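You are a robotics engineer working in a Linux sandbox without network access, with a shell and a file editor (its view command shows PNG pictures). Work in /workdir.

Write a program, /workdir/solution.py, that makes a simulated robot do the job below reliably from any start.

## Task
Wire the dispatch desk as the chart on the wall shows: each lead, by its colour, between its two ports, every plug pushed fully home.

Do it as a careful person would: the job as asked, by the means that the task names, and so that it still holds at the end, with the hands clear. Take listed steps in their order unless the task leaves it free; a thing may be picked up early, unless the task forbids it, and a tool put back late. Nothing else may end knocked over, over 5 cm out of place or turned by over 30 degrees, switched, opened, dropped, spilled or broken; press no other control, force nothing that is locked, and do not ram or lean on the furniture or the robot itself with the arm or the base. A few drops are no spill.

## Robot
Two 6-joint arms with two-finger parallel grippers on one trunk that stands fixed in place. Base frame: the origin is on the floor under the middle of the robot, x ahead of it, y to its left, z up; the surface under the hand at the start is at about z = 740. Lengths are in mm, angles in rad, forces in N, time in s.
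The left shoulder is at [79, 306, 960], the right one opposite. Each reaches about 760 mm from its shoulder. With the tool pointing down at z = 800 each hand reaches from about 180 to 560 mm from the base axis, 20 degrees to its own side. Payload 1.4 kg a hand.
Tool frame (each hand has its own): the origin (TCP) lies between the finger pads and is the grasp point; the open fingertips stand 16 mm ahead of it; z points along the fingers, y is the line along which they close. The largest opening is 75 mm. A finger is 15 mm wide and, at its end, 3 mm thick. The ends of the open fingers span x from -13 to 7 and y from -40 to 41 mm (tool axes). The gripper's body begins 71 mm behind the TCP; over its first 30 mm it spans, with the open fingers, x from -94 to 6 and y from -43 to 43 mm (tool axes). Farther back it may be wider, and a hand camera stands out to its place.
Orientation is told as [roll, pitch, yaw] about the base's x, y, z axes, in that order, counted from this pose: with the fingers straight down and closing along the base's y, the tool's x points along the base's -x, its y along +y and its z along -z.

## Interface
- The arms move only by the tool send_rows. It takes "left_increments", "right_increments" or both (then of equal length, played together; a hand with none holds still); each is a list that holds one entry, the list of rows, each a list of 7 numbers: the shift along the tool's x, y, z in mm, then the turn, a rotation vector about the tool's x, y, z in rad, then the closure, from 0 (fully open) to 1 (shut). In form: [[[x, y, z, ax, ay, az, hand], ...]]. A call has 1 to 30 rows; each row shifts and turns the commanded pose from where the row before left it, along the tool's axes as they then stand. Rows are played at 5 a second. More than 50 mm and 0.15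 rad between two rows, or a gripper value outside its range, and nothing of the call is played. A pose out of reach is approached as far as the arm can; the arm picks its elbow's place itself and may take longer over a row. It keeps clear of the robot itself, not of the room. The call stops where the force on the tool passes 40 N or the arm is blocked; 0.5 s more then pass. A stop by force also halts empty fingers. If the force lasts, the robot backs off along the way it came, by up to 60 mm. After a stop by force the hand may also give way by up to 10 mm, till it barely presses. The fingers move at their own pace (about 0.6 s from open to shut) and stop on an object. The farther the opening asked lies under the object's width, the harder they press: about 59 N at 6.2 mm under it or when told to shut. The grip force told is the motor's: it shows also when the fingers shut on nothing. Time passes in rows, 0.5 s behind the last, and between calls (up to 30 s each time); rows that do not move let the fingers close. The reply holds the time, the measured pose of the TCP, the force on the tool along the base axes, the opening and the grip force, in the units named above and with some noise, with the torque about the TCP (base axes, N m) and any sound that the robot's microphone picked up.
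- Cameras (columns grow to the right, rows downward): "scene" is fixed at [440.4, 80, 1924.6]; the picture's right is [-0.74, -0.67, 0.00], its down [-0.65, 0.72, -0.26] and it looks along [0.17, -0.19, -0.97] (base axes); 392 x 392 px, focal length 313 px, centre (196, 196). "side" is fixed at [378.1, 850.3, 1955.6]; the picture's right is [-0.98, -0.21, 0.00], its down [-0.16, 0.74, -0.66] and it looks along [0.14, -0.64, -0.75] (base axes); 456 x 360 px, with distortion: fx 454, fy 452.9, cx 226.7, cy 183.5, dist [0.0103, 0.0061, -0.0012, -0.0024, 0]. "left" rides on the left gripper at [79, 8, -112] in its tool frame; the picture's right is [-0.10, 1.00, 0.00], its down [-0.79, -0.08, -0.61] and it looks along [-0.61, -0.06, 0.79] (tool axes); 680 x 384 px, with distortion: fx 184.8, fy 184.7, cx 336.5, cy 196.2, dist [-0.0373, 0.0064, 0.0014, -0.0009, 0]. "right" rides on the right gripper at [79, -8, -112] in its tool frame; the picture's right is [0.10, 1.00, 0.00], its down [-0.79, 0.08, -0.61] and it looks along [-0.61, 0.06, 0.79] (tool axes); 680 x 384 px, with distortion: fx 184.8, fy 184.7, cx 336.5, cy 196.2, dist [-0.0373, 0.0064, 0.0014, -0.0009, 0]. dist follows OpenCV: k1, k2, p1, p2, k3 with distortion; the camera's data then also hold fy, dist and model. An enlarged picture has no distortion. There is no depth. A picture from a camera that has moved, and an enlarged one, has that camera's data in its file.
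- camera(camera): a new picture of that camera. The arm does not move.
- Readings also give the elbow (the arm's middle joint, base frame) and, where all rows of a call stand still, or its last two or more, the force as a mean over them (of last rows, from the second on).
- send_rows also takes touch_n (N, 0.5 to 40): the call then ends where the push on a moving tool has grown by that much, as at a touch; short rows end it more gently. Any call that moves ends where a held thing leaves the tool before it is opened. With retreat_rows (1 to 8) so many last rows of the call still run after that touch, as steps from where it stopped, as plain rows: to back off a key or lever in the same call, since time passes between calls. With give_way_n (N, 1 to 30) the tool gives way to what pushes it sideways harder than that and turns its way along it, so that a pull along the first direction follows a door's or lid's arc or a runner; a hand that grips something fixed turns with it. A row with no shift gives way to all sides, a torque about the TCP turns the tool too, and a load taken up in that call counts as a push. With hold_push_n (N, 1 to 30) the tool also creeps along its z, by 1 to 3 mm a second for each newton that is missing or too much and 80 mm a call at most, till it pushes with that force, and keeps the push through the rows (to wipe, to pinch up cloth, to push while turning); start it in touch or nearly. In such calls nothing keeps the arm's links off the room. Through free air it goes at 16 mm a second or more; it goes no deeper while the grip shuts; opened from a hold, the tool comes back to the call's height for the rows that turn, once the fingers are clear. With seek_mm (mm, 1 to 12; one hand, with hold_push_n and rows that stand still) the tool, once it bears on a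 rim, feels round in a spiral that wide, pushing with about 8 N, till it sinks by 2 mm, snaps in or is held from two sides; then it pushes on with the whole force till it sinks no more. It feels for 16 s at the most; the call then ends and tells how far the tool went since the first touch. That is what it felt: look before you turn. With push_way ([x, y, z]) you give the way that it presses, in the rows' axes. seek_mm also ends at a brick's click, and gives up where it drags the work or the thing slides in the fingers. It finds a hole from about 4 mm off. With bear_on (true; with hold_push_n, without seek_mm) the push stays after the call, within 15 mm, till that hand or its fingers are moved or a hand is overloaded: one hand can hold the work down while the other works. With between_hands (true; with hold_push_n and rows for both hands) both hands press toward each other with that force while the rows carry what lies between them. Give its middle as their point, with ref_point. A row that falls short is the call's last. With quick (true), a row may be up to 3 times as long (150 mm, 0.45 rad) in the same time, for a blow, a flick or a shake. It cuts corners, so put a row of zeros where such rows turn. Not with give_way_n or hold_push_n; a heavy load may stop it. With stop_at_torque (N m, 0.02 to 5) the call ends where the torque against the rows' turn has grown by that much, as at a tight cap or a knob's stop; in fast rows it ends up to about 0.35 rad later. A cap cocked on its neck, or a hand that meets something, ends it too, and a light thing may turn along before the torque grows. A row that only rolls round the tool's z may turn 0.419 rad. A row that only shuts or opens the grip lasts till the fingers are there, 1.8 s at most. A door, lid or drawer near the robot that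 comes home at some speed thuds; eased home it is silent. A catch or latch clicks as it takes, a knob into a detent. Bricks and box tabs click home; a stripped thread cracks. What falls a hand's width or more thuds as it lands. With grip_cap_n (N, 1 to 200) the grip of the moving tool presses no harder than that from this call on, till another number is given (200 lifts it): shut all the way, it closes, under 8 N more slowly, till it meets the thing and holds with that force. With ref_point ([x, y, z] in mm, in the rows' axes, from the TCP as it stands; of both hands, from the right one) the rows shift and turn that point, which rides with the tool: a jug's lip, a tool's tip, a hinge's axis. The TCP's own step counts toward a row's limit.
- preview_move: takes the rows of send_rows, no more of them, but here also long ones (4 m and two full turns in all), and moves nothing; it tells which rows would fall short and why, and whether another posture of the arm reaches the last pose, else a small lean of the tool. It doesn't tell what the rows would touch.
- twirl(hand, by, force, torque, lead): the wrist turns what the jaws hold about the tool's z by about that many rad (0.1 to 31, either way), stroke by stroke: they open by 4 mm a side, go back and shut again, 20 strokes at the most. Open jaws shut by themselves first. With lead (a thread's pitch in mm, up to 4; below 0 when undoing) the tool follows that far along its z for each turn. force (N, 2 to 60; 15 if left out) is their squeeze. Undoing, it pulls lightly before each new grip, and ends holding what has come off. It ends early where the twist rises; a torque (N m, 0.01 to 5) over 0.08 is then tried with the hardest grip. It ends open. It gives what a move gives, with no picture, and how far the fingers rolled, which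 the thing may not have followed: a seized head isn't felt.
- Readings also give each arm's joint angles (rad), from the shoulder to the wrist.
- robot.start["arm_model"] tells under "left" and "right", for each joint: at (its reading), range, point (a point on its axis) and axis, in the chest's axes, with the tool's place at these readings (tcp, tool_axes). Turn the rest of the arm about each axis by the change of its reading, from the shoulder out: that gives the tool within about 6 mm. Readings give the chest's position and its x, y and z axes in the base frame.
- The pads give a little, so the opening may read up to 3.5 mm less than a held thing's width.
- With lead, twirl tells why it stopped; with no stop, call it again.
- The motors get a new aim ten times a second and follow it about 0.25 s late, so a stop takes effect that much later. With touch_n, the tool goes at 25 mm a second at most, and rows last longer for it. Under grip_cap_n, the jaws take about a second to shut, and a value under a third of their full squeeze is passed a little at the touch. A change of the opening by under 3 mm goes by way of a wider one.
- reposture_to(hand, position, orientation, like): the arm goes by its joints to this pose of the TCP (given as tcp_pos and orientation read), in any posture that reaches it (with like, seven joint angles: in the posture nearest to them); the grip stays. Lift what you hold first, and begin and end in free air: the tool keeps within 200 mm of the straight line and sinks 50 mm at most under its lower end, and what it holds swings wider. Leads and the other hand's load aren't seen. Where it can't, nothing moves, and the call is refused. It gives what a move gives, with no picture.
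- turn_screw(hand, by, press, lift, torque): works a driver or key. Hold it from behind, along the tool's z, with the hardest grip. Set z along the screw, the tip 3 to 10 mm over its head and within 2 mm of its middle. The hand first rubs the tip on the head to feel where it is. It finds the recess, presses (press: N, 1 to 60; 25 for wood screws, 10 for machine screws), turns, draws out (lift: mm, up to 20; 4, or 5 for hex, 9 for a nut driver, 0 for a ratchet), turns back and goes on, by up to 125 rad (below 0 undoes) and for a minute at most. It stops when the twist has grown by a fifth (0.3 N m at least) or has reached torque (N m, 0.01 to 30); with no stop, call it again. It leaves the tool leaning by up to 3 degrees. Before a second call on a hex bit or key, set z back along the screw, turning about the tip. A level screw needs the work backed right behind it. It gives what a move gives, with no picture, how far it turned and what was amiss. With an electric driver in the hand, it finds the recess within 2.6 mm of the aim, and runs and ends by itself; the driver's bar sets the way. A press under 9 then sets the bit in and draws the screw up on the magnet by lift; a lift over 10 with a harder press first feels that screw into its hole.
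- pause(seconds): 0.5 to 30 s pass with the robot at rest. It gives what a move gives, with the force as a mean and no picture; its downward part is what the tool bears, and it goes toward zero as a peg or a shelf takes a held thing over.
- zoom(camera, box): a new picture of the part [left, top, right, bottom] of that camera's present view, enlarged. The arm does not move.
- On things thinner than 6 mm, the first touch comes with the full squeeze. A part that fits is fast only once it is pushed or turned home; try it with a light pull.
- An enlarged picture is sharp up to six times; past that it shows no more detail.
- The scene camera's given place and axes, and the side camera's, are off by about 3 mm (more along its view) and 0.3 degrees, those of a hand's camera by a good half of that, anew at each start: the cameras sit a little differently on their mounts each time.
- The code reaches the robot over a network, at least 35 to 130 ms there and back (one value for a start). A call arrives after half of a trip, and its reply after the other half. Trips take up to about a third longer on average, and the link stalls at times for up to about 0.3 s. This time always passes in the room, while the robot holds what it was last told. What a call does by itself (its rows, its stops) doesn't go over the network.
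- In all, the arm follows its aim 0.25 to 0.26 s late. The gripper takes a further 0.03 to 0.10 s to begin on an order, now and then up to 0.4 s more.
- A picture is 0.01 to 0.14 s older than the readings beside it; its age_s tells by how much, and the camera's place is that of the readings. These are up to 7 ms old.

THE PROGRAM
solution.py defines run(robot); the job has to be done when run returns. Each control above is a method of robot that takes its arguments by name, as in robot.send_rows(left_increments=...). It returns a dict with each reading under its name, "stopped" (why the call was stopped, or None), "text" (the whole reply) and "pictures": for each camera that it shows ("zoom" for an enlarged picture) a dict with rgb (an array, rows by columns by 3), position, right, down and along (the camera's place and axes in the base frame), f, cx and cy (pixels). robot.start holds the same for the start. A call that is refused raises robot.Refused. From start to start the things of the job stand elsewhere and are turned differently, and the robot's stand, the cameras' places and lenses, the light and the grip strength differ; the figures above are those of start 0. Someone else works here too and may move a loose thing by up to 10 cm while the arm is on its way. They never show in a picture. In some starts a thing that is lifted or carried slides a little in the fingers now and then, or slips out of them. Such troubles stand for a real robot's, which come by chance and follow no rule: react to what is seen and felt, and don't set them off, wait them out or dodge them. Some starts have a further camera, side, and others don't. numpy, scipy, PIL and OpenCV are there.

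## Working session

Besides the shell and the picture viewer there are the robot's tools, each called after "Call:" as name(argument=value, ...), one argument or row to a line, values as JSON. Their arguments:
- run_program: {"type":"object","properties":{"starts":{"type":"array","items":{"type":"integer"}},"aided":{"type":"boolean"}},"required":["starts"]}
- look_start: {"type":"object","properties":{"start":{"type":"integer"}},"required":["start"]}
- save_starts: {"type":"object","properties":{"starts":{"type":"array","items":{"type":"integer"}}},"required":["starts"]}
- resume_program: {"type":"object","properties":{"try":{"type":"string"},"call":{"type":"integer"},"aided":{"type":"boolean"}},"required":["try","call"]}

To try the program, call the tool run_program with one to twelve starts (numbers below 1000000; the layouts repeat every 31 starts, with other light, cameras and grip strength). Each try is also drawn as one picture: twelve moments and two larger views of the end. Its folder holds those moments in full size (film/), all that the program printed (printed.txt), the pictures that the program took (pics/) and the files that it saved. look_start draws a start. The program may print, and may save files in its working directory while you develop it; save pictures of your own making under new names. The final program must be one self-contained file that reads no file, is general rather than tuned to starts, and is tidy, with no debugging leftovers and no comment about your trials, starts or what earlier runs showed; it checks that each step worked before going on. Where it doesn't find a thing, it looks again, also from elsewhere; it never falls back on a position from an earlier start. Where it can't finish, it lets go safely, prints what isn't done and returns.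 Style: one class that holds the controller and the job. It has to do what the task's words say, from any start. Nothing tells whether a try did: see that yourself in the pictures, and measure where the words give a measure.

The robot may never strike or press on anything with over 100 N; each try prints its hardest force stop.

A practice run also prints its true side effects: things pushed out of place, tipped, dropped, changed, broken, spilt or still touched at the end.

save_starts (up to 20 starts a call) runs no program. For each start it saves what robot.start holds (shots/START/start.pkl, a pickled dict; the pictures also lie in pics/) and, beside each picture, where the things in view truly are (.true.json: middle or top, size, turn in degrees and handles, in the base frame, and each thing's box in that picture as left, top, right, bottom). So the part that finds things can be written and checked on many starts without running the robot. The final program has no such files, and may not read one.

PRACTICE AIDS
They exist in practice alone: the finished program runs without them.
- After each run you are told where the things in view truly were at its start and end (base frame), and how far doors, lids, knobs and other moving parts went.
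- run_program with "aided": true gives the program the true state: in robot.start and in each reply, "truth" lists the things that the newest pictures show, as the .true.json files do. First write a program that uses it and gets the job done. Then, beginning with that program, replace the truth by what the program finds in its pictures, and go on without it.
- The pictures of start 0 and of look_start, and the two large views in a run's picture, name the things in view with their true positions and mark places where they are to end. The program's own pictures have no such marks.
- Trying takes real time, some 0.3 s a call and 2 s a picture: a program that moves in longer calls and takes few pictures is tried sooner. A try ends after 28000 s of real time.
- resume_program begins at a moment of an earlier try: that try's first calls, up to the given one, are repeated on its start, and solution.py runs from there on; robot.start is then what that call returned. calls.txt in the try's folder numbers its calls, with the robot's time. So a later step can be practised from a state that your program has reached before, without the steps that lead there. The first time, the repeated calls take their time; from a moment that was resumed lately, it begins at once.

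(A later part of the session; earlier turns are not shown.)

```bash
cd /workdir && cat src/n_job.py | head -420
```

```text
    # ---- finding the devices

    def look_at_front(self, hand, names, slant):
        """Measures the first of these fronts that the hand gets near, which also teaches the filter about the arm."""
        for name, yaw in product(names, (slant, slant / 2)):
            front = apply(self.device(name), (0, 0, DEVICES[name].level))
            tool = leaning(front + about("z", yaw) @ (-115, 0, 25), yaw, 48)
            if self.room(hand, tool) > 0.08 and clearance(hand_points(hand.arm, tool, 75), self.obstacles()) > 20:
                self.travel(hand, tool)
                picture = self.close_view(hand, front, 320)
                if name not in self.track(hand, picture):
                    self.discover(hand, picture, [name])
                return

    def find_devices(self):
        """Both hands scan the row of devices, and then look at it closely from three sides."""
        self.doubt, unseen = self.first_doubt.copy(), set(DEVICES)
        for across, hand in product((170, 300, 20, 430), self.hands):
            if unseen or across == 170:
                self.park()
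                hand.opening, hand.fingers_seen = 75.0, False
                self.travel(hand, leaning((350, across * hand.side, DESK + 165), 0, 38))
                unseen -= self.discover(hand, self.close_view(hand, apply(self.tool(hand), (-45, 0, 190)), 600), DEVICES)
        for hand in sorted(self.hands, key=lambda each: each.parked):
            row = sorted(self.known, key=lambda name: -hand.side * self.device(name)[1, 3])
            for names, slant in ((row[1:] + row, 45), (row, -45), (row[::-1], -50)):
                self.look_at_front(hand, names, slant * hand.side)
            self.park()
        self.calibrated, self.registered, self.failures = True, False, 0

    # ---- mapping the desk

    def shadows(self, camera, points):
        """The part of a grid of desk points that the obstacles hide from a camera."""
        hidden = np.zeros(points.shape[:2], np.uint8)
        for frame, low, high in self.obstacles():
            spots = cast(camera, apply(frame, corners(*zip(low, high)))) - points[0, 0]
            cv2.fillConvexPoly(hidden, cv2.convexHull(np.int32(spots[:, 1::-1].round())), 1)
        return hidden > 0

    def survey(self):
        """Maps the desk before the devices from above."""
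        self.park()
        fronts = np.array([self.device(name)[:2, 3] for name in self.known])
        points = desk_points(np.round(fronts.min(0) - (310, 230)), np.round(fronts.max(0) + (60, 200)))
        scene = self.robot.start["pictures"]["scene"]
        pixels, tiles = project(scene, apply(inverse(camera_pose(scene)), points)), []
        for own in np.array_split(np.arange(points.shape[1]), 3):
            wide = slice(max(own[0] - 35, 0), own[-1] + 35)
            first, last = pixels[:, wide].min((0, 1)), pixels[:, wide].max((0, 1))
            picture = self.enlarged("scene", (first + last) / 2, len(scene["rgb"]) / (last - first).max())
            tiles.append(Record(picture=picture, own=own, wide=wide))
        self.desk = Record(points=points, tiles=tiles)
        self.draw_map()
        if not self.registered:
            self.register()
            self.draw_map()

    def draw_map(self):
        """Marks the bare desk, its front edge, the part that is free of things and the leads on it."""
        desk, top = self.desk, np.zeros(self.desk.points.shape, np.float32)
        for tile in desk.tiles:
            desk.camera = tile.camera = shifted(camera_pose(tile.picture), (*self.state[self.scene], 0))
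            view = self.view("scene", tile.picture, tile.camera, "black")
            top[:, tile.own] = seen_at(view, view.balanced, desk.points[:, tile.own])
        hidden = self.shadows(desk.camera, desk.points)
        desk.tints = np.log(blur(top, 1.0) / DESK_COLOUR + 0.01)
        desk.bare = (np.ptp(desk.tints, axis=2) < 0.1) & (np.abs(desk.tints[..., 1] + 0.3) < 0.5)
        desk.edge = desk.points[np.argmax(desk.bare.mean(1) > 0.6), 0, 0]
        desk.front = np.median([self.device(name)[0, 3] for name in self.known])
        desk.things = ndimage.maximum_filter(ndimage.uniform_filter(np.float32(desk.bare | hidden), 41) < 0.07, 45)
        desk.free = ~ndimage.maximum_filter(hidden, 7) & ~desk.things & (desk.points[..., 0] >= desk.edge) & top.any(2)
        desk.leads = {colour: np.float32(likeness(top, colour) * desk.free) for colour in CHART}
        desk.plugs = {colour: ndimage.maximum_filter(blur(lead, 3.5) > 0.68, 7) & (lead > 0.5)
                      for colour, lead in desk.leads.items()}

    def register(self):
        """Ties the view from above to the hands' view, by the devices' fronts and the power box's sides."""
        def residual(state):
            moved = state - self.state
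            return np.array([(moved[self.devices[name][:2]] - moved[self.scene]) @ normal - offset
                             for name, normal, offset in edges]) / 3

        desk, edges = self.desk, []
        sides = [(name, self.device(name), 45, ~desk.bare, (inverse(self.device(name)) @ desk.camera)[0, 3] > 0)
                 for name in sorted(self.known)]
        if "power" in self.known:
            box, (_, width, height) = self.device("power"), DEVICES["power"].size
            lid = np.median(self.on_map(desk.tints, cast(desk.camera, apply(box, corners(35, range(-40, 41), height)))), 0)
            sides += [("power", box @ flat(35, way * (width / 2 - 4), -90 * way, 0), 10,
                       np.abs(desk.tints - lid).max(2) < 0.14, True) for way in (1, -1)]
        for name, frame, span, cover, at_top in sides:
            spots = apply(frame, corners(range(-45, 45), np.linspace(-span, span, 15), DEVICES[name].size[2] * at_top))
            profile = self.on_map(cover, cast(desk.camera, spots)).reshape(15, -1).mean(0)
            steps = np.convolve(profile, np.repeat([0.1, -0.1], 10), "valid")
            if steps.max() > 0.6:
                edges.append((name, frame[:2, 0], steps.argmax() - 35.5))
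        if edges:
            self.state, self.doubt, _ = self.revised([self.scene, *self.devices.values()], residual)
        self.registered = True

    def on_map(self, image, points):
        spots = np.atleast_2d(points)[None, :, :2] - self.desk.points[0, 0, :2]
        return sample(np.float32(image), spots[..., ::-1])[0]

    def distance_map(self, colour):
        """How far each place on the desk is from all but the lead of this colour."""
        others = sum(lead for name, lead in self.desk.leads.items() if name != colour)
        return ndimage.distance_transform_edt(self.desk.free & (blur(others, 1.0) < 0.4))

    def unseated(self, colour, camera, plugs):
        """Leaves out those of the plugs seen by a camera that are in a port."""
        seats = cast(camera, np.reshape([middle_of(self.port_pose(port)) for port in self.ports
                                         if port.filled and port.colour == colour], (-1, 3)))
        return [plug for plug in plugs if abs(heading(plug.pose)) > 40
                or (np.linalg.norm(seats - middle_of(plug.pose), axis=1) > 22).all()]

    def search_from_above(self, colour):
        """The loose plugs of a colour in the last survey's pictures."""
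        plugs = []
        for tile, kind in product(self.desk.tiles, {port.kind for port in self.open_ports(colour)}):
            plugs += find_lying(self.view("scene", tile.picture, tile.camera, colour), kind,
                                self.desk.points[:, tile.wide], self.desk.free[:, tile.wide])
        return self.unseated(colour, self.desk.camera, plugs)

    def search_by_hand(self, colour):
        """Looks over the desk with the hand cameras, for plugs that are hidden from above."""
        points, plugs = self.desk.points, []
        for hand in self.hands:
            hand.opening = 75.0
            for y in np.linspace(*points[0, [0, -1], 1], 9)[1::2]:
                if y * hand.side >= 0:
                    self.travel(hand, leaning((self.desk.front - 110, y, DESK + 190), 0, 8))
                    picture = self.close_view(hand, (self.desk.front - 120, y, DESK), 520)
                    self.track(hand, picture)
                    view = self.view(hand.name, picture, self.camera(hand), colour)
                    allowed = (points[..., 0] > self.desk.edge - 10) & ~(self.shadows(view.camera, points) | self.desk.things)
                    for kind in {port.kind for port in self.open_ports(colour)}:
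                        plugs += self.unseated(colour, view.camera, find_lying(view, kind, points, allowed))
            self.park()
        return plugs

    # ---- planning

    def open_ports(self, colour):
        return [port for port in self.ports
                if port.colour == colour and not port.filled and port.device in self.known]

    def partner(self, port):
        return next(other for other in self.ports if other.colour == port.colour and other is not port)

    def lies_under(self, colour, other):
        """Whether a lead is seen in pieces that the other lead joins up."""
        def pieces(mask):
            return (np.bincount(ndimage.label(mask, np.ones((3, 3)))[0][own]) > 40).sum()

        own = self.desk.leads[colour] > 0.3
        cover = ndimage.maximum_filter(self.desk.leads[other] > 0.3, 5) & ndimage.maximum_filter(own, 71)
        return pieces(own | cover) < pieces(own)

    def harm(self, colour, other):
        """How much wiring a lead hinders a loose one: by lifting it, dragging over it or looping over its plugs."""
        own, others = (self.desk.leads[name] + 1e-6 for name in (colour, other))
        first, second = (self.port_pose(port)[:2, 3] for port in self.ports if port.colour == colour)
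        run = np.linspace(-1, 1, 41)[:, None]
        loop = (first + second + (first - second) * np.sin(run * np.pi / 2)) / 2 - (1 - run ** 2) * (140, 0)
        gap = self.on_map(ndimage.distance_transform_edt(blur(others, 3.5) < 0.65), loop).min()
        beyond = np.subtract(*(ndimage.center_of_mass(lead ** 2)[0] for lead in (others, own)))
        return 2 * self.lies_under(colour, other) + ramp(gap, 40, 10) + 0.5 * ramp(beyond, -20, 20)

    def next_lead(self):
        """A lead that is begun comes first, else the first in the order that does the least harm."""
        def cost(order):
            ports = self.open_ports(order[0])
            begun = len(ports) == 1 or any(port.plug_seen is not None for port in ports)
            return sum(harms[pair] for pair in combinations(order, 2)) - 5 * begun + 0.6 * self.setbacks[order[0]]

        loose = [colour for colour in CHART if self.open_ports(colour) and self.setbacks[colour] < 16]
        harms = {pair: self.harm(*pair) for pair in permutations(loose, 2)}
        return min(permutations(loose), key=cost)[0] if loose else None

    def assign(self, colour, plugs):
        """Pairs a lead's open ports with the plugs that are to go into them."""
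        def misfit(port, plug):
            place = middle_of(plug.pose)
            cost = 300 * (1 - plug.merit) + 0.00015 * min(abs(place[1] - self.port_pose(port)[1, 3]), 600) ** 2
            if port.plug_seen is not None:
                cost += 0.4 * min(np.linalg.norm(place - port.plug_seen) - 120, 0)
            return cost + 300 * (1 - plug.merit) * sum(same_plug(plug.pose, old.plug) for old in self.tried if old.phantom)

        options = [[(port, plug) for plug in plugs if plug.kind == port.kind] for port in self.open_ports(colour)]
        choices = [[pair] for pairs in options for pair in pairs]
        if len(options) == 2:
            choices += [[one, other] for one, other in product(*options)
                        if not same_plug(one[1].pose, other[1].pose)]
        return min([[]] + choices, key=lambda choice: sum(misfit(*pair) - 230 for pair in choice))

    def can_plug(self, hand, port, tool_on_plug, margin):
        """Whether a hand that holds a plug like this reaches the port and stays clear of the devices."""
        home = self.port_pose(port) @ tool_on_plug
        before = self.port_pose(port) @ pose(None, (-60, 0, 25)) @ tool_on_plug
        shape = apply(home, hand_shape(16))
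        return (self.room(hand, home) > 0.1 + margin / 200 and self.room(hand, before) > 0.03 + margin / 200
                and min(clearance(shape, [self.box(port.device)]), clearance(shape, self.obstacles()) + 7) > margin
                and shape[:, 2].min() > DESK + 10)

    def can_grasp(self, hand, tool):
        """The joint room of a grasp, and how near the hand comes to things on its way down."""
        room = self.room(hand, tool)
        if room >= 0.06:
            room = min(room, self.room(hand, shifted(tool, UP * HOVER)))
        if room < 0.06:
            return room, -99.0
        shape = hand_points(hand.arm, tool, 28)
        return room, clearance(np.vstack([shape + UP * rise for rise in range(0, 80, 10)]), self.obstacles())

    def clutter(self, colour, kind, plug, at):
        """How much else lies where the fingers would grip a plug; a cable close along it counts 1, a plug more."""
        half = PLUGS[kind].width / 2
        spots = corners(np.arange(-8, 9) - at, np.arange(-half - 9, half + 9.1), 0)
        beside, spots = np.abs(spots[:, 1]) - half, apply(plug, spots)
        cables = sum(self.on_map(lead, spots) * (name != colour or np.sign(beside - 4))
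                     for name, lead in self.desk.leads.items())
        plugs = sum(self.on_map(thick, spots) for name, thick in self.desk.plugs.items() if name != colour)
        weights = ramp(beside, 9, 4) * (beside > -2) / 65
        return min(2.0, ramp(cables, 0.3, 0.8) @ weights) + 8 * plugs @ weights

    def covered(self, colour, kind, plug):
        """Whether another lead runs over a plug, where it would be caught between the fingers."""
        beside = np.outer((-1, 1), np.arange(3, 9) + PLUGS[kind].width / 2).ravel()
        zones = [apply(plug, corners(range(-32, -2), across, 0)) for across in ((-3, 0, 3), beside)]
        return any(all((self.on_map(lead, zone) > 0.45).sum() >= least for zone, least in zip(zones, (4, 14)))
                   for name, lead in self.desk.leads.items() if name != colour)

    def meets_wiring(self, colour):
        """Whether a lead touches another one that is plugged in."""
        wired = np.any([self.desk.leads[port.colour] > 0.5 for port in self.ports
                        if port.filled and port.colour != colour], axis=0)
        return (ndimage.maximum_filter(self.desk.leads[colour] > 0.5, 15) & wired).sum() > 20

    def best_grasp(self, port, plug):
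        """The best way to take a plug: fit for plugging if that can be had, else for laying it aside."""
        level = lying(plug.kind, middle_of(plug.pose), heading(plug.pose))
        if self.tugged != port.colour and self.covered(port.colour, plug.kind, level):
            return None
        clutter = {at: self.clutter(port.colour, plug.kind, level, at) for at in (GRIP_AT, 23, 14, 7)}
        tried = [old for old in self.tried if old.port.colour == port.colour and same_plug(level, old.plug)]
        options = []
        for hand, lean, yaw, at, tilt in product(self.hands, (LEAN, LEAN + 6, 20, 0, -20), (0, 180), clutter,
                                                 (0, 14, -14)):
            on_plug = grasp_on(PLUGS[plug.kind].height, yaw, lean, at)
            tool = level @ pose(about("x", tilt)) @ on_plug
            room, space = self.can_grasp(hand, tool)
            if space < 0:
                continue
            crowded = clutter[at] >= 0.25
            direct = (lean >= LEAN and yaw == 0 and at >= GRIP_AT and not (crowded and plug.kind == "barrel")
                      and self.can_plug(hand, port, on_plug, 7.0))
            way = (hand.name, lean, yaw, at, tilt)
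            cost = (abs(at - GRIP_AT) * 4 + lean - LEAN + 150 * clutter[at] + 6 * abs(tilt) if direct else
                    110 + abs(at - 14) + abs(lean - 10) / 2 + yaw / 3 + 60 * clutter[at] + 3 * abs(tilt))
            cost += 300 * max(0, 0.18 - room) + 10 * max(0, 14 - space)
            cost += sum(40 * old.phantom + 12 * sum(new == used for new, used in zip(way, old.way)) for old in tried)
            options.append(Record(hand=hand, port=port, way=way, plug=level, tool=tool, cost=cost, direct=direct,
                                  gap=6.0 if clutter[at] > 0.03 else 10.0, crowded=crowded, phantom=False))
        options.sort(key=lambda grasp: grasp.cost)
        if not options or options[0].direct:
            return next(iter(options), None)
        return min({grasp.hand.name: grasp for grasp in options[::-1] if not grasp.direct}.values(),
                   key=lambda grasp: grasp.cost + 0.5 * self.resting_place(
                       grasp.hand, port, level, inverse(level) @ grasp.tool, False)[0])

    def next_grasp(self, pairs):
        """Chooses among a lead's plugs; the end that pulls the other after it is the better."""
        grasps = [grasp for grasp in (self.best_grasp(*pair) for pair in pairs) if grasp and grasp.cost < 400]
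        return min(grasps, default=None, key=lambda grasp: grasp.cost - sum(
            np.linalg.norm(middle_of(plug.pose) - self.port_pose(grasp.port)[:3, 3])
            for port, plug in pairs if port is not grasp.port))

    def resting_place(self, hand, port, here, on_plug, on_side):
        """Where to lay a plug taken from here so that a hand can take it for plugging, as (cost, pose).

        Its cable may turn it back some way. One that is held on its side is set on an edge, to fall flat.
        """
        wanted = grasp_on(PLUGS[port.kind].height, 0, LEAN, GRIP_AT)
        takers = [taker for taker in self.hands if self.room(taker, self.port_pose(port) @ wanted) > 0.12]
        before = apply(self.port_pose(port), (-130, 0, 0))[:2]
        anchor = apply(self.port_pose(self.partner(port)), (-TAIL - 30, 0, 0))[:2]
        spots = corners(np.arange(self.desk.edge + 90, self.desk.front - 75, 11),
                        self.desk.points[0, 80:-80:17, 1], 0)[:, :2]
        moves = spots - middle_of(here)[:2]
        berth = 32 + 0.5 * np.maximum(0, spots[:, 0] - self.desk.front + 150)
        costs = (0.4 * np.linalg.norm(moves, axis=1) + 0.4 * np.maximum(0, -moves @ here[:2, 0])
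                 + 0.35 * np.linalg.norm(spots - before, axis=1)
                 + 4 * np.maximum(0, berth - self.on_map(self.distance_map(port.colour), spots)))
        if self.partner(port).filled:
            slack = max(np.linalg.norm(place - anchor) for place in (middle_of(here)[:2], before))
            costs += 8 * np.maximum(0, np.linalg.norm(spots - anchor, axis=1) - max(slack - 30, 150))
        best = 999, here
        for index, yaw, roll in product(np.argsort(costs)[:240:3], range(-120, 121, 20), (38, -38) if on_side else (0,)):
            level = lying(port.kind, spots[index], yaw)
            untwists = roll * (level[:2, 1] @ (anchor - spots[index])) * (-1) ** (port.rolls // 2) <= 0
            cost = costs[index] + 0.5 * abs(wrap(yaw - heading(here))) + 0.1 * abs(yaw) + 150 * (not untwists)
            if cost > best[0]:
                continue
            trailing = np.degrees(np.arctan2(*(spots[index] - apply(here, (-125, 0, 0))[:2])[::-1]))
            sprung = lying(port.kind, spots[index], yaw + np.clip(0.7 * wrap(trailing - yaw), -27, 27))
            for plug in (level, sprung):
                cost += 200 * max(0, 0.4 - max([self.room(taker, plug @ wanted) for taker in takers], default=0))
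            if cost > best[0]:
                continue
            spot = lying(port.kind, spots[index], yaw, 0, 90 + np.sign(roll) * 90 - roll if roll else 0)
            room, space = self.can_grasp(hand, spot @ on_plug)
            cost += (200 * max(0, 0.15 - room) + 150 * self.clutter(port.colour, port.kind, level, GRIP_AT)
                     + 13 * max(0, 18 - clearance(apply(level @ wanted, hand_shape(28)), self.obstacles())))
            if space >= 14 and cost < best[0]:
                best = cost, spot
        return best

    # ---- taking a plug and laying it down

    def look_at_lying(self, hand, colour, kinds, guess):
        """The plug that a hand sees near a guess; one that points the other way has to fit clearly better."""
        view = self.view(hand.name, self.close_view(hand, middle_of(guess), 150), self.camera(hand), colour)
        best = None
        for yaws, handicap in ((range(-24, 25, 6), 0.0), ((170, 180, 190), 0.12)):
            fits = [fit_lying(view, kind, [lying(kind, middle_of(guess), heading(guess) + yaw) for yaw in yaws],
                              grid((26, 1.3), (26, 1.3), (0, 1))) for kind in kinds]
            if max(fit.merit for fit in fits) < 0.96:
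                fits = [fit_tilted(view, fit) for fit in fits]
            fit = max(fits, key=lambda each: each.merit)
            if not best or fit.merit > best.merit + handicap:
                best = fit
            if best.merit > 0.85:
                break
        return best

    def line_up(self, grasp, kinds):
        """Looks at a plug from just above its grasp, twice if it lies off; returns it and how to grip it."""
        hand, colour, tool, guess = grasp.hand, grasp.port.colour, grasp.tool, grasp.plug
        hand.opening = 40.0
        for lowest in (80.0, 0.0):
            self.travel(hand, shifted(tool, UP * HOVER), lowest)
            if not hand.fingers_seen:
                self.look_at_fingers(hand)
            plug = self.look_at_lying(hand, colour, kinds, guess)
            (direction, pitch, roll), (_, lean, yaw, at, tilt) = attitude(plug.pose), grasp.way
            if plug.merit < 0.6 or abs(wrap(direction - heading(guess))) > 90:
                grasp.phantom = True
                raise RuntimeError(f"the {colour} plug does not lie as it was seen")
            plug.across, plug.height = PLUGS[plug.kind].width, PLUGS[plug.kind].height
            if abs(roll) > 55:
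                plug.across, plug.height, roll = plug.height, plug.across, roll - np.sign(roll) * 90
            if abs(roll) > 14:
                tilt = np.clip(roll - np.sign(roll) * 10, -30, 30)
            on_plug = grasp_on(plug.height - 2 * HIGH_GRIP * grasp.crowded, yaw, lean, at)
            tool, guess = turned(middle_of(plug.pose), direction, np.clip(pitch - 5, 0, 15), tilt) @ on_plug, plug.pose
            if self.room(hand, tool) < 0.01:
                raise RuntimeError(f"the {colour} plug lies out of the wrist's reach")
            if np.linalg.norm(twist_between(self.tool(hand), shifted(tool, UP * HOVER)) / spread(14, 12)) < 1:
                break
        return plug, on_plug, tool, plug.across + grasp.gap + abs(roll - tilt) / 6

    def descend(self, hand, tool, lowest=-14.0):
        """Lowers the tool through a pose until it bears lightly on something; returns how far above it ends."""
        rise = self.tool(hand)[2, 3] - tool[2, 3]
        for _ in range(16):
            self.steer(hand, shifted(tool, UP * max(min(rise - 3.5, 0.55 * rise), lowest)), max(3.0, rise / 5))
            before, rise = rise, self.tool(hand)[2, 3] - tool[2, 3]
            bearing = self.readings[f"{hand.name}_wrist_force"][2]
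            if bearing > (2.8 if before - rise < 1.7 else 5.0):
                self.command(hand, self.read_angles(hand) + self.tension(hand) * 2 / bearing)
                break
            if rise < lowest + 0.9:
                break
        return rise

    def reach_down(self, hand, tool, opening, level=DESK):
        """Sets the fingertips on what lies at this level, the tool having this pose as seen from above."""
        hand.opening = opening
        tool = shifted(tool, UP * (level - apply(tool, hand_shape(round(opening)))[:, 2].min()))
        rise = self.descend(hand, tool)
        if rise > 8.5:
            raise RuntimeError("something lies under the fingers")
        return shifted(tool, UP * rise)

    def close_on(self, hand, expected):
        """Grips a plug; where more is caught, the fingers slide down close along it and grip again."""
        width = self.grip(hand, 0.0)
        if width > expected - 0.4:
            self.grip(hand, width + 7)
            tool = self.tool(hand)
            self.command(hand, self.angles_for(hand, shifted(tool, UP * 8)))
            self.grip(hand, expected + 2.5)
            self.command(hand, self.angles_for(hand, shifted(tool, -UP * 3)), 4.0)
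            width = self.grip(hand, 0.0)
        return width + PAD_GIVE

    def take(self, grasp):
        """Grips a plug and lifts it; returns the port that this plug turns out to be for.

        Where it lies crowded, the fingers feel for its top and grip it above the cables beside it.
        """
        hand, colour = grasp.hand, grasp.port.colour
        ports = {port.kind: port for port in self.open_ports(colour) + [grasp.port]}
        plug, on_plug, tool, opening = self.line_up(grasp, ports)
        if grasp.crowded:
            on_top = self.reach_down(hand, tool, 2.0, DESK + plug.height)
            self.command(hand, self.angles_for(hand, shifted(on_top, UP * 8)))
            self.grip(hand, opening)
            self.descend(hand, shifted(on_top, UP * (HIGH_GRIP - plug.height)), 0.0)
        else:
            self.reach_down(hand, tool, opening)
        width = self.close_on(hand, plug.across)
        if not 8.5 < width < 21:
            raise RuntimeError(f"the fingers did not close on the {colour} plug")
        misfit, kind, on_side = min((abs(size - width) + 0.5 * (kind != plug.kind), kind, on_side) for kind in ports
                                    for on_side, size in enumerate((PLUGS[kind].width, PLUGS[kind].height)))
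        if misfit > 1.4:
```

```bash
cd /workdir && sed -n 420,829p src/n_job.py
```

```text
        if misfit > 1.4:
            kind, on_side = plug.kind, plug.across < plug.height
        gripped = self.tool(hand) @ inverse(on_plug) @ pose(about("x", 90 * on_side))
        gripped[2, 3] += np.clip((middle_of(plug.pose) - middle_of(gripped))[2] / 2, -2, 1)
        hand.plug = Record(colour=colour, kind=kind, on_side=on_side, taken_from=gripped, views={},
                           square=misfit <= 1.4 and not on_side and not (grasp.crowded and kind == "barrel"),
                           in_camera=inverse(self.camera(hand)) @ gripped)
        self.command(hand, self.angles_for(hand, shifted(self.tool(hand), UP * HOVER)), 12.0)
        self.check_hold(hand)
        return ports[kind]

    def measure_hold(self, hand, where, least, picture=None):
        """Fits the plug between the fingers, anew if it has slid, and keeps a fit that scores well enough."""
        plug = hand.plug
        picture = picture or self.close_view(hand, middle_of(self.camera(hand) @ plug.in_camera), 75)
        view = plug.views[where] = self.view(hand.name, picture, pose(), plug.colour)
        for _ in range(3):
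            prior = plug.in_camera
            fit = fit_held(view, [other for other in plug.views.values() if other is not view], plug.kind, prior)
            if fit.score > least:
                plug.in_camera = fit.pose
            if np.linalg.norm(twist_between(prior, plug.in_camera)[3:]) < 0.07:
                break
        return fit.score

    def let_go(self, hand):
        """Opens the fingers a little and draws them back."""
        hand.plug = None
        self.grip(hand, np.clip(self.readings[f"{hand.name}_opening"] + 12, 20.0, 40.0))
        drawn = self.tool(hand) @ pose(None, (0, 0, -24))
        back, up = (self.angles_for(hand, tool) for tool in (drawn, shifted(drawn, UP * 22)))
        self.play(hand, self.ramp_to(hand, joint_angles(hand.arm, hand.aim), back, 9.0)
                  + self.ramp_to(hand, back, up, 12.0))

    def lay_down(self, hand, port):
        """Lays the held plug in a good place, or as far on the way there as it gets."""
        on_plug = inverse(self.held(hand))
        spot = self.resting_place(hand, port, hand.plug.taken_from, on_plug, hand.plug.on_side)[1]
        tool = spot @ on_plug
        port.rolls += hand.plug.on_side
        port.plug_seen = middle_of(spot)
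        try:
            self.travel(hand, shifted(tool, UP * 20))
        except RuntimeError:
            tool = shifted(self.tool(hand), UP * (tool - self.tool(hand))[2, 3])
            raise
        finally:
            if hand.plug:
                self.descend(hand, tool)
                self.let_go(hand)

    def overhang(self, colour):
        """Where a lead's cable runs over the desk's front edge, if it does."""
        spots = find_cable(self.desk.leads[colour], self.desk.points)[0]
        inward = spots[:, 0] - self.desk.edge
        for spot in spots[inward < 11]:
            if (np.linalg.norm(spots[inward > 22] - spot, axis=1) < 45).any():
                return spot
        return None

    def cable_grasp(self, colour, end):
        """A hand, a pose of its tool and a place for gripping a lead's cable near its loose end."""
        spots, directions = find_cable(self.desk.leads[colour], self.desk.points)
        costs = (np.abs(np.linalg.norm(spots - end, axis=1) - 45 - 12 * (self.setbacks[colour] % 3))
                 + 8 * np.maximum(0, 16 - self.on_map(self.distance_map(colour), spots)))
        seats = [self.port_pose(port)[:3, 3] for port in self.ports if port.filled and port.colour == colour]
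        for index in np.argsort(costs)[::6]:
            if all(np.linalg.norm(spots[index] - seat) > 120 for seat in seats):
                for lean, hand, yaw in product((0, 20, -20), self.hands, (0, 180)):
                    tool = flat(*spots[index, :2], directions[index] + yaw) @ grasp_on(0, 0, lean, 0)
                    room, space = self.can_grasp(hand, tool)
                    if room > 0.2 and space > 12:
                        return hand, tool, spots[index]
        raise RuntimeError(f"the {colour} lead is out of reach")

    def tug_goal(self, hand, tool, spot, end, port, reach):
        """Where to take a gripped cable so that its loose end trails about `reach` mm into the open."""
        goals = corners(self.desk.front - np.arange(90, 220, 20), spot[1] + np.arange(-180, 181, 20), spot[2])
        trail, lengths = np.linalg.norm(end - spot), np.linalg.norm(end - goals, axis=1) + 1
        ends = goals + (end - goals) * (trail / lengths)[:, None]
        costs = (np.abs(lengths - trail - reach) + 0.5 * (np.linalg.norm(goals - spot, axis=1) + trail - lengths)
                 + 3 * np.maximum(0, 35 - self.on_map(self.distance_map(port.colour), ends)))
        if self.partner(port).filled:
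            anchor = apply(self.port_pose(self.partner(port)), (-TAIL - 10, 0, 0))
            costs += 8 * np.maximum(0, np.linalg.norm(goals - anchor, axis=1) - 0.92 * np.linalg.norm(spot - anchor))
        for goal in goals[np.argsort(costs)]:
            if self.can_grasp(hand, shifted(tool, goal - spot))[1] > 12:
                return shifted(tool, goal - spot)
        return tool

    def tug(self, colour, end):
        """Draws a lead by its cable into the open, when the plug at this end cannot be seen or taken."""
        self.tugged = colour
        hand, tool, spot = self.cable_grasp(colour, end)
        hand.opening, hand.wary = 40.0, True
        self.travel(hand, shifted(tool, UP * HOVER))
        view = self.view(hand.name, self.close_view(hand, spot, 150), self.camera(hand), colour)
        points = desk_points(spot - 35, spot + 35) - UP * 3.5
        seen = find_cable(seen_at(view, view.like, points), points)[0] - spot
        if len(seen) == 0:
            raise RuntimeError(f"the {colour} cable does not lie where it was seen")
        tool = shifted(tool, seen[np.linalg.norm(seen, axis=1).argmin()] * (1, 1, 0))
        reach, lift = (200, 100.0) if end[0] < self.desk.edge + 11 else (70, 50.0)
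        goal = self.tug_goal(hand, tool, spot, end, self.open_ports(colour)[0], reach)
        self.reach_down(hand, tool, 15.0)
        self.grip(hand, 0.0)
        self.travel(hand, shifted(goal, UP * 12), lift)
        self.let_go(hand)
        for port in self.open_ports(colour):
            port.plug_seen = None

    # ---- plugging

    def tip(self, hand, port):
        """Where the held plug's tip is: how deep in the port, and how far left of it and above it."""
        return apply(inverse(self.port_pose(port)) @ self.tool(hand) @ self.held(hand),
                     (PLUGS[port.kind].tip[0], 0, 0))

    def tool_at(self, hand, port, tip):
        """The tool's pose that holds the plug square to its port, with the tip at this place."""
        return (self.port_pose(port) @ pose(None, np.subtract(tip, (PLUGS[port.kind].tip[0], 0, 0)))
                @ inverse(self.held(hand)))

    def line_of_sight(self, hand):
        """The way from the camera to the held plug's tip, in the plug's axes, per mm of depth."""
        way = (PLUGS[hand.plug.kind].tip[0], 0, 0) - inverse(hand.plug.in_camera)[:3, 3]
        return way / way[0]

    def look_at_port(self, hand, port, width, fresh=None):
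        """Measures the port's front; returns the picture."""
        picture = self.close_view(hand, apply(self.port_pose(port), (0, 0.2 * port.across, -8)), width)
        if port.device not in self.track(hand, picture, fresh) and not fresh:
            self.loosen(self.devices[port.device], (12, 12, 6))
            if port.device not in self.track(hand, picture):
                return None
        return picture

    def bring(self, hand, port, lowest):
        """Carries the plug to a place beside its port, from where the front is measured."""
        side = np.sign(apply(inverse(self.port_pose(port)), self.port_pose(self.partner(port))[:3, 3])[1])
        self.loosen(self.devices[port.device], (1, 1, 0.5))
        for tip in ((-48, 32 * side, 22), (-48, -32 * side, 36)):
            self.travel(hand, self.tool_at(hand, port, tip), lowest)
            picture = self.look_at_port(hand, port, 240)
            if picture:
                self.measure_hold(hand, "beside the port", 1.1, picture)
                return
        self.calibrated = False
        raise RuntimeError(f"the {port.device} is not where it was")

    def off_course(self, hand, port, offset):
        """How far the tip is from the camera's line of sight to a point of the port's mouth."""
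        tip = self.tip(hand, port)
        return tip - offset - tip[0] * self.line_of_sight(hand)

    def advance(self, hand, port, step, correction=(0, 0, 0)):
        """Moves the aim on by a step in the port's axes; the three big joints alone add a correction."""
        tool, way = self.tool(hand), self.port_pose(port)[:3, :3]
        change = self.angles_for(hand, shifted(tool, way @ step)) - self.angles_for(hand, tool)
        _, axes, points = arm_chain(hand.arm, joint_angles(hand.arm, tool))
        change[:3] += np.linalg.solve(np.cross(axes, tool[:3, 3] - points)[:3].T, way @ correction)
        self.ease(hand, joint_angles(hand.arm, hand.aim) + change, 4.0)

    def aim(self, hand, port, offset):
        """Moves the tip up to the mouth of the port, and comes up anew until pictures show it on course.

        It goes along the camera's line of sight, so that an error in the plug's distance does no harm,
        and in even steps, so that the play and the friction of the joints stay taken up the same way.
        """
        def miss():
            return np.abs(self.off_course(hand, port, offset)).max()

        def glide(depth):
            for _ in range(6):
                if self.tip(hand, port)[0] < depth - 1.4:
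                    self.advance(hand, port, 2.8 * self.line_of_sight(hand), -0.6 * self.off_course(hand, port, offset))

        for again in range(4):
            for depth, pace in ((-29, 12.0), (-21, 4.0), (-15, 4.0)):
                self.steer(hand, self.tool_at(hand, port, offset + depth * self.line_of_sight(hand)), pace)
                self.check_lag(hand)
            glide(-9.5)
            self.measure_hold(hand, "before the port", 1.1, self.look_at_port(hand, port, 140, port.device))
            if not self.can_plug(hand, port, inverse(self.held(hand)), -3.0):
                raise RuntimeError(f"the {port.colour} plug has slid in the fingers")
            askew = np.linalg.norm(twist_between(self.tool(hand), self.tool_at(hand, port, offset))[3:])
            if again == 3 or (miss() < 2.8 and askew < 0.06):
                unsure = miss() > 1.2
                glide(-3.5)
                if unsure:
                    self.look_at_port(hand, port, 140, port.device)
                if miss() < 1.1 + 0.2 * again:
                    return

    def feed(self, hand, port, offset):
        """Goes on until the tip meets resistance."""
        correction = -0.6 * self.off_course(hand, port, offset)
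        for depth in np.arange(self.tip(hand, port)[0], 12, 3):
            self.advance(hand, port, 3 * self.line_of_sight(hand) * (1, depth < 1.5, depth < 1.5), correction)
            correction = np.zeros(3)
            if self.tip(hand, port)[0] < depth + 0.5:
                break

    def press(self, hand, port, push, down=0.0):
        """Winds up the soft joints so that the tip pushes into the port and down, the plug staying square."""
        tool = self.tool_at(hand, port, self.tip(hand, port))
        force = self.port_pose(port)[:3, :3] @ (push, 0, -down)
        point = apply(self.held(hand), (PLUGS[port.kind].tip[0] - 2, 0, 0))
        angles = (self.angles_for(hand, tool)
                  + joint_torques(hand.arm, joint_angles(hand.arm, tool), force, point) / STIFFNESS)
        played = self.play(hand, self.ramp_to(hand, joint_angles(hand.arm, hand.aim), angles, 40.0))
        self.check_hold(hand)
        return played

    def push_home(self, hand, port, entered):
        """Pushes ever harder, and also down so that the device stays put; returns whether it snapped.

        The push ends early where the tip slides off, the device gives way or the tip has not entered.
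        """
        self.heard.discard("snap")
        depths = [self.tip(hand, port)[0]]
        for push in (5, 8, 11, 13, 15, 17, 19, 21):
            played = self.press(hand, port, push, 1.1 * (push - 5))
            depth, left, up = self.tip(hand, port)
            depths.append(depth)
            if ("snap" in self.heard or not played or abs(left) > 8 or up < -6.5
                    or depth - depths[0] - FLEX * (push - 3) > PLUGS[port.kind].tip[0] + 2
                    or (push >= 13 and not entered and depth - depths[1] < 0.15 * (push - 5))):
                break
        self.press(hand, port, 0.0)
        self.loosen(self.devices[port.device], (2, 1.5, 1))
        return "snap" in self.heard

    def back_out(self, hand, port):
        """Pulls lightly; returns whether the plug came free, which one that is home does not."""
        first = self.tip(hand, port)[0]
        for pull in (2.0, 3.5, 5.0, 6.5, 8.0):
            self.press(hand, port, -pull, -0.7 * pull)
            if self.tip(hand, port)[0] + FLEX * pull < first - 4:
                self.command(hand, self.angles_for(hand, self.tool_at(hand, port, (-30, 0, 10))), 15.0)
                return True
        self.press(hand, port, 0.0)
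        return False

    def grip_in_port(self, hand, port, plug, shifts):
        """Grips a plug that hangs in its port, the tool coming by way of these shifts."""
        on_plug = grasp_on(PLUGS[port.kind].height, 0, LEAN, GRIP_AT)
        hand.plug = None
        self.grip(hand, PLUGS[port.kind].width + 12)
        for shift in shifts:
            self.steer(hand, plug @ pose(None, shift) @ on_plug, 15.0)
        self.grip(hand, 0.0)
        hand.plug = Record(colour=port.colour, kind=port.kind, on_side=False, taken_from=plug, views={},
                           in_camera=inverse(on_plug @ self.camera_on_tool(hand)))
        self.check_hold(hand)

    def seat(self, hand, port):
        """Pushes the plug home and lets go, or else draws it out; one that jams is gripped anew, squarely."""
        for again in (False, True):
            if again:
                self.grip_in_port(hand, port, self.port_pose(port) @ pose(None, (-4, 0, 0)), [(0, 0, 0)] * 2)
            if self.push_home(hand, port, again):
                port.snapped = True
            elif self.back_out(hand, port):
                port.snapped = False
                return
            if port.snapped:
                break
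        port.filled, port.plug_seen, self.failures = True, None, 0
        self.let_go(hand)

    def plug_in(self, hand, port):
        for again in range(3):
            if again:
                self.measure_hold(hand, "drawn back", 0.9)
            offset = AIMS[port.misses % len(AIMS)]
            self.bring(hand, port, 0 if again else 75 if self.partner(port).filled or port.colour in SHORT_LEADS else 110)
            self.aim(hand, port, offset)
            self.feed(hand, port, offset)
            self.seat(hand, port)
            if port.filled:
                return
            port.misses += 1
            self.failures += 1
        raise RuntimeError(f"the {port.colour} plug did not go into the {port.device}")

    # ---- checking the plugs that are in

    def shows_plug(self, port):
        """Whether the last survey shows the lead's colour before this port."""
        spots = apply(self.port_pose(port), corners(range(-28, -13, 2), (-3, 0, 3), 3)
                      + grid((0, 1), (14, 2), (0, 1))[:, None])
        views = [self.view("scene", tile.picture, tile.camera, port.colour) for tile in self.desk.tiles]
        return max(seen_at(view, view.like, spots).mean(1).max() for view in views) > 0.6

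    def inspect(self, port):
        """Looks closely at a plug that may have come loose, and pushes it home again if it still hangs in.

        One that shows from above but does not stand out from its device is tried with the fingers.
        """
        on_plug = grasp_on(PLUGS[port.kind].height, 0, LEAN, GRIP_AT)
        hand = max(self.hands, key=lambda each: self.room(each, self.port_pose(port) @ on_plug))
        if not all(other.parked for other in self.hands if other is not hand):
            self.park()
        hand.opening, hand.wary, port.inspected = 40.0, True, True
        self.travel(hand, self.port_pose(port) @ pose(None, (-25, 0, 75)) @ on_plug)
        picture = self.look_at_port(hand, port, 200)
        if not picture:
            self.calibrated = False
            raise RuntimeError(f"the {port.device} is not where it was")
        home = self.port_pose(port)
        score, plug = search_plug(self.view(hand.name, picture, self.camera(hand), port.colour), port.kind,
                                  [home @ pose(about("z", yaw), (-5, 0, 0)) for yaw in range(-12, 13, 4)],
                                  grid((7, 0.5), (2, 0.5), (0, 1)) @ home[:3, :3].T)[0]
        seen = score > 0.4
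        if seen and (inverse(home) @ plug)[0, 3] > -2.5:
            return
        snapped, port.snapped, port.filled = port.snapped, False, False
        if seen or self.shows_plug(port):
            self.grip_in_port(hand, port, plug if seen else home, ((-10, 0, 25), (-3, 0, 8), (0, 0, 0)))
            port.snapped = snapped
            self.seat(hand, port)
            if hand.plug:
                self.lay_down(hand, port)

    def check_plugs(self):
        """Inspects the plugs that are in doubt; returns whether there were any."""
        if "pop" in self.heard:
            self.heard.discard("pop")
            self.in_doubt = [port for port in self.ports if port.filled]
        self.in_doubt = self.in_doubt or [port for port in self.ports if port.filled and not port.inspected
                                          and not (port.snapped and self.shows_plug(port))]
        any_in_doubt = bool(self.in_doubt)
        self.in_doubt.sort(key=lambda port: self.port_pose(port)[1, 3])
        while self.in_doubt:
            self.inspect(self.in_doubt.pop())
        return any_in_doubt

    # ---- the job

    def handle(self, grasp):
        """Takes one plug, and plugs it in or lays it where it can be taken for that."""
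        hand = grasp.hand
        hand.wary, self.tugged = grasp.crowded or self.meets_wiring(grasp.port.colour), None
        self.tried.append(grasp)
        port = self.take(grasp)
        try:
            if hand.plug.square and self.can_plug(hand, port, inverse(self.held(hand)), 0.0):
                self.measure_hold(hand, "lifted", 0.6)
                if self.can_plug(hand, port, inverse(self.held(hand)), 1.0):
                    self.plug_in(hand, port)
        finally:
            if hand.plug:
                self.lay_down(hand, port)

    def work_on(self, colour):
        """Brings a lead one step on: takes one of its plugs, or else tugs it to where that can be done."""
        self.setbacks[colour] += 1
        for search in (self.search_from_above, self.search_by_hand):
            pairs = self.assign(colour, search(colour))
            ends = [middle_of(plug.pose) for _, plug in pairs if plug.merit > 0.75]
            hanging = self.overhang(colour) if len(ends) < len(self.open_ports(colour)) else None
            if hanging is not None and not (ends and self.setbacks[colour] % 3 == 0):
                return self.tug(colour, hanging)
            grasp = self.next_grasp(pairs)
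            if grasp:
                return self.handle(grasp)
            if ends:
                return self.tug(colour, ends[self.setbacks[colour] % len(ends)])
        spots = find_cable(self.desk.leads[colour], self.desk.points)[0]
        if len(spots) == 0:
            raise RuntimeError(f"the {colour} lead is nowhere on the desk")
        return self.tug(colour, spots[len(spots) * (self.setbacks[colour] % 4) // 4])

    def step(self):
        """Looks at the desk and does the next thing; returns whether there was anything to do."""
        if not self.calibrated or self.failures >= 4:
            self.find_devices()
        if not self.known:
            return False
        self.survey()
        if self.check_plugs():
            return True
        colour = self.next_lead()
        if colour:
            self.work_on(colour)
        return bool(colour)

    def attempt(self, action, *arguments):
        """Returns what an action returns, or None after telling why it did not work out."""
        try:
            return action(*arguments)
        except (RuntimeError, self.robot.Refused) as setback:
            print(f"Setback: {setback}.")
            self.failures += 1
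            return None

    def run(self):
        for _ in range(80):
            busy = self.attempt(self.step)
            if busy is None:
                for hand in self.hands:
                    if not hand.parked:
                        self.attempt(self.let_go, hand)
            elif not busy:
                break
        self.attempt(self.park)
        for port in self.ports:
            if not (port.filled and port.snapped):
                print(f"Not done: the {port.colour} lead has not snapped into the {port.device}'s {port.label} port.")
```

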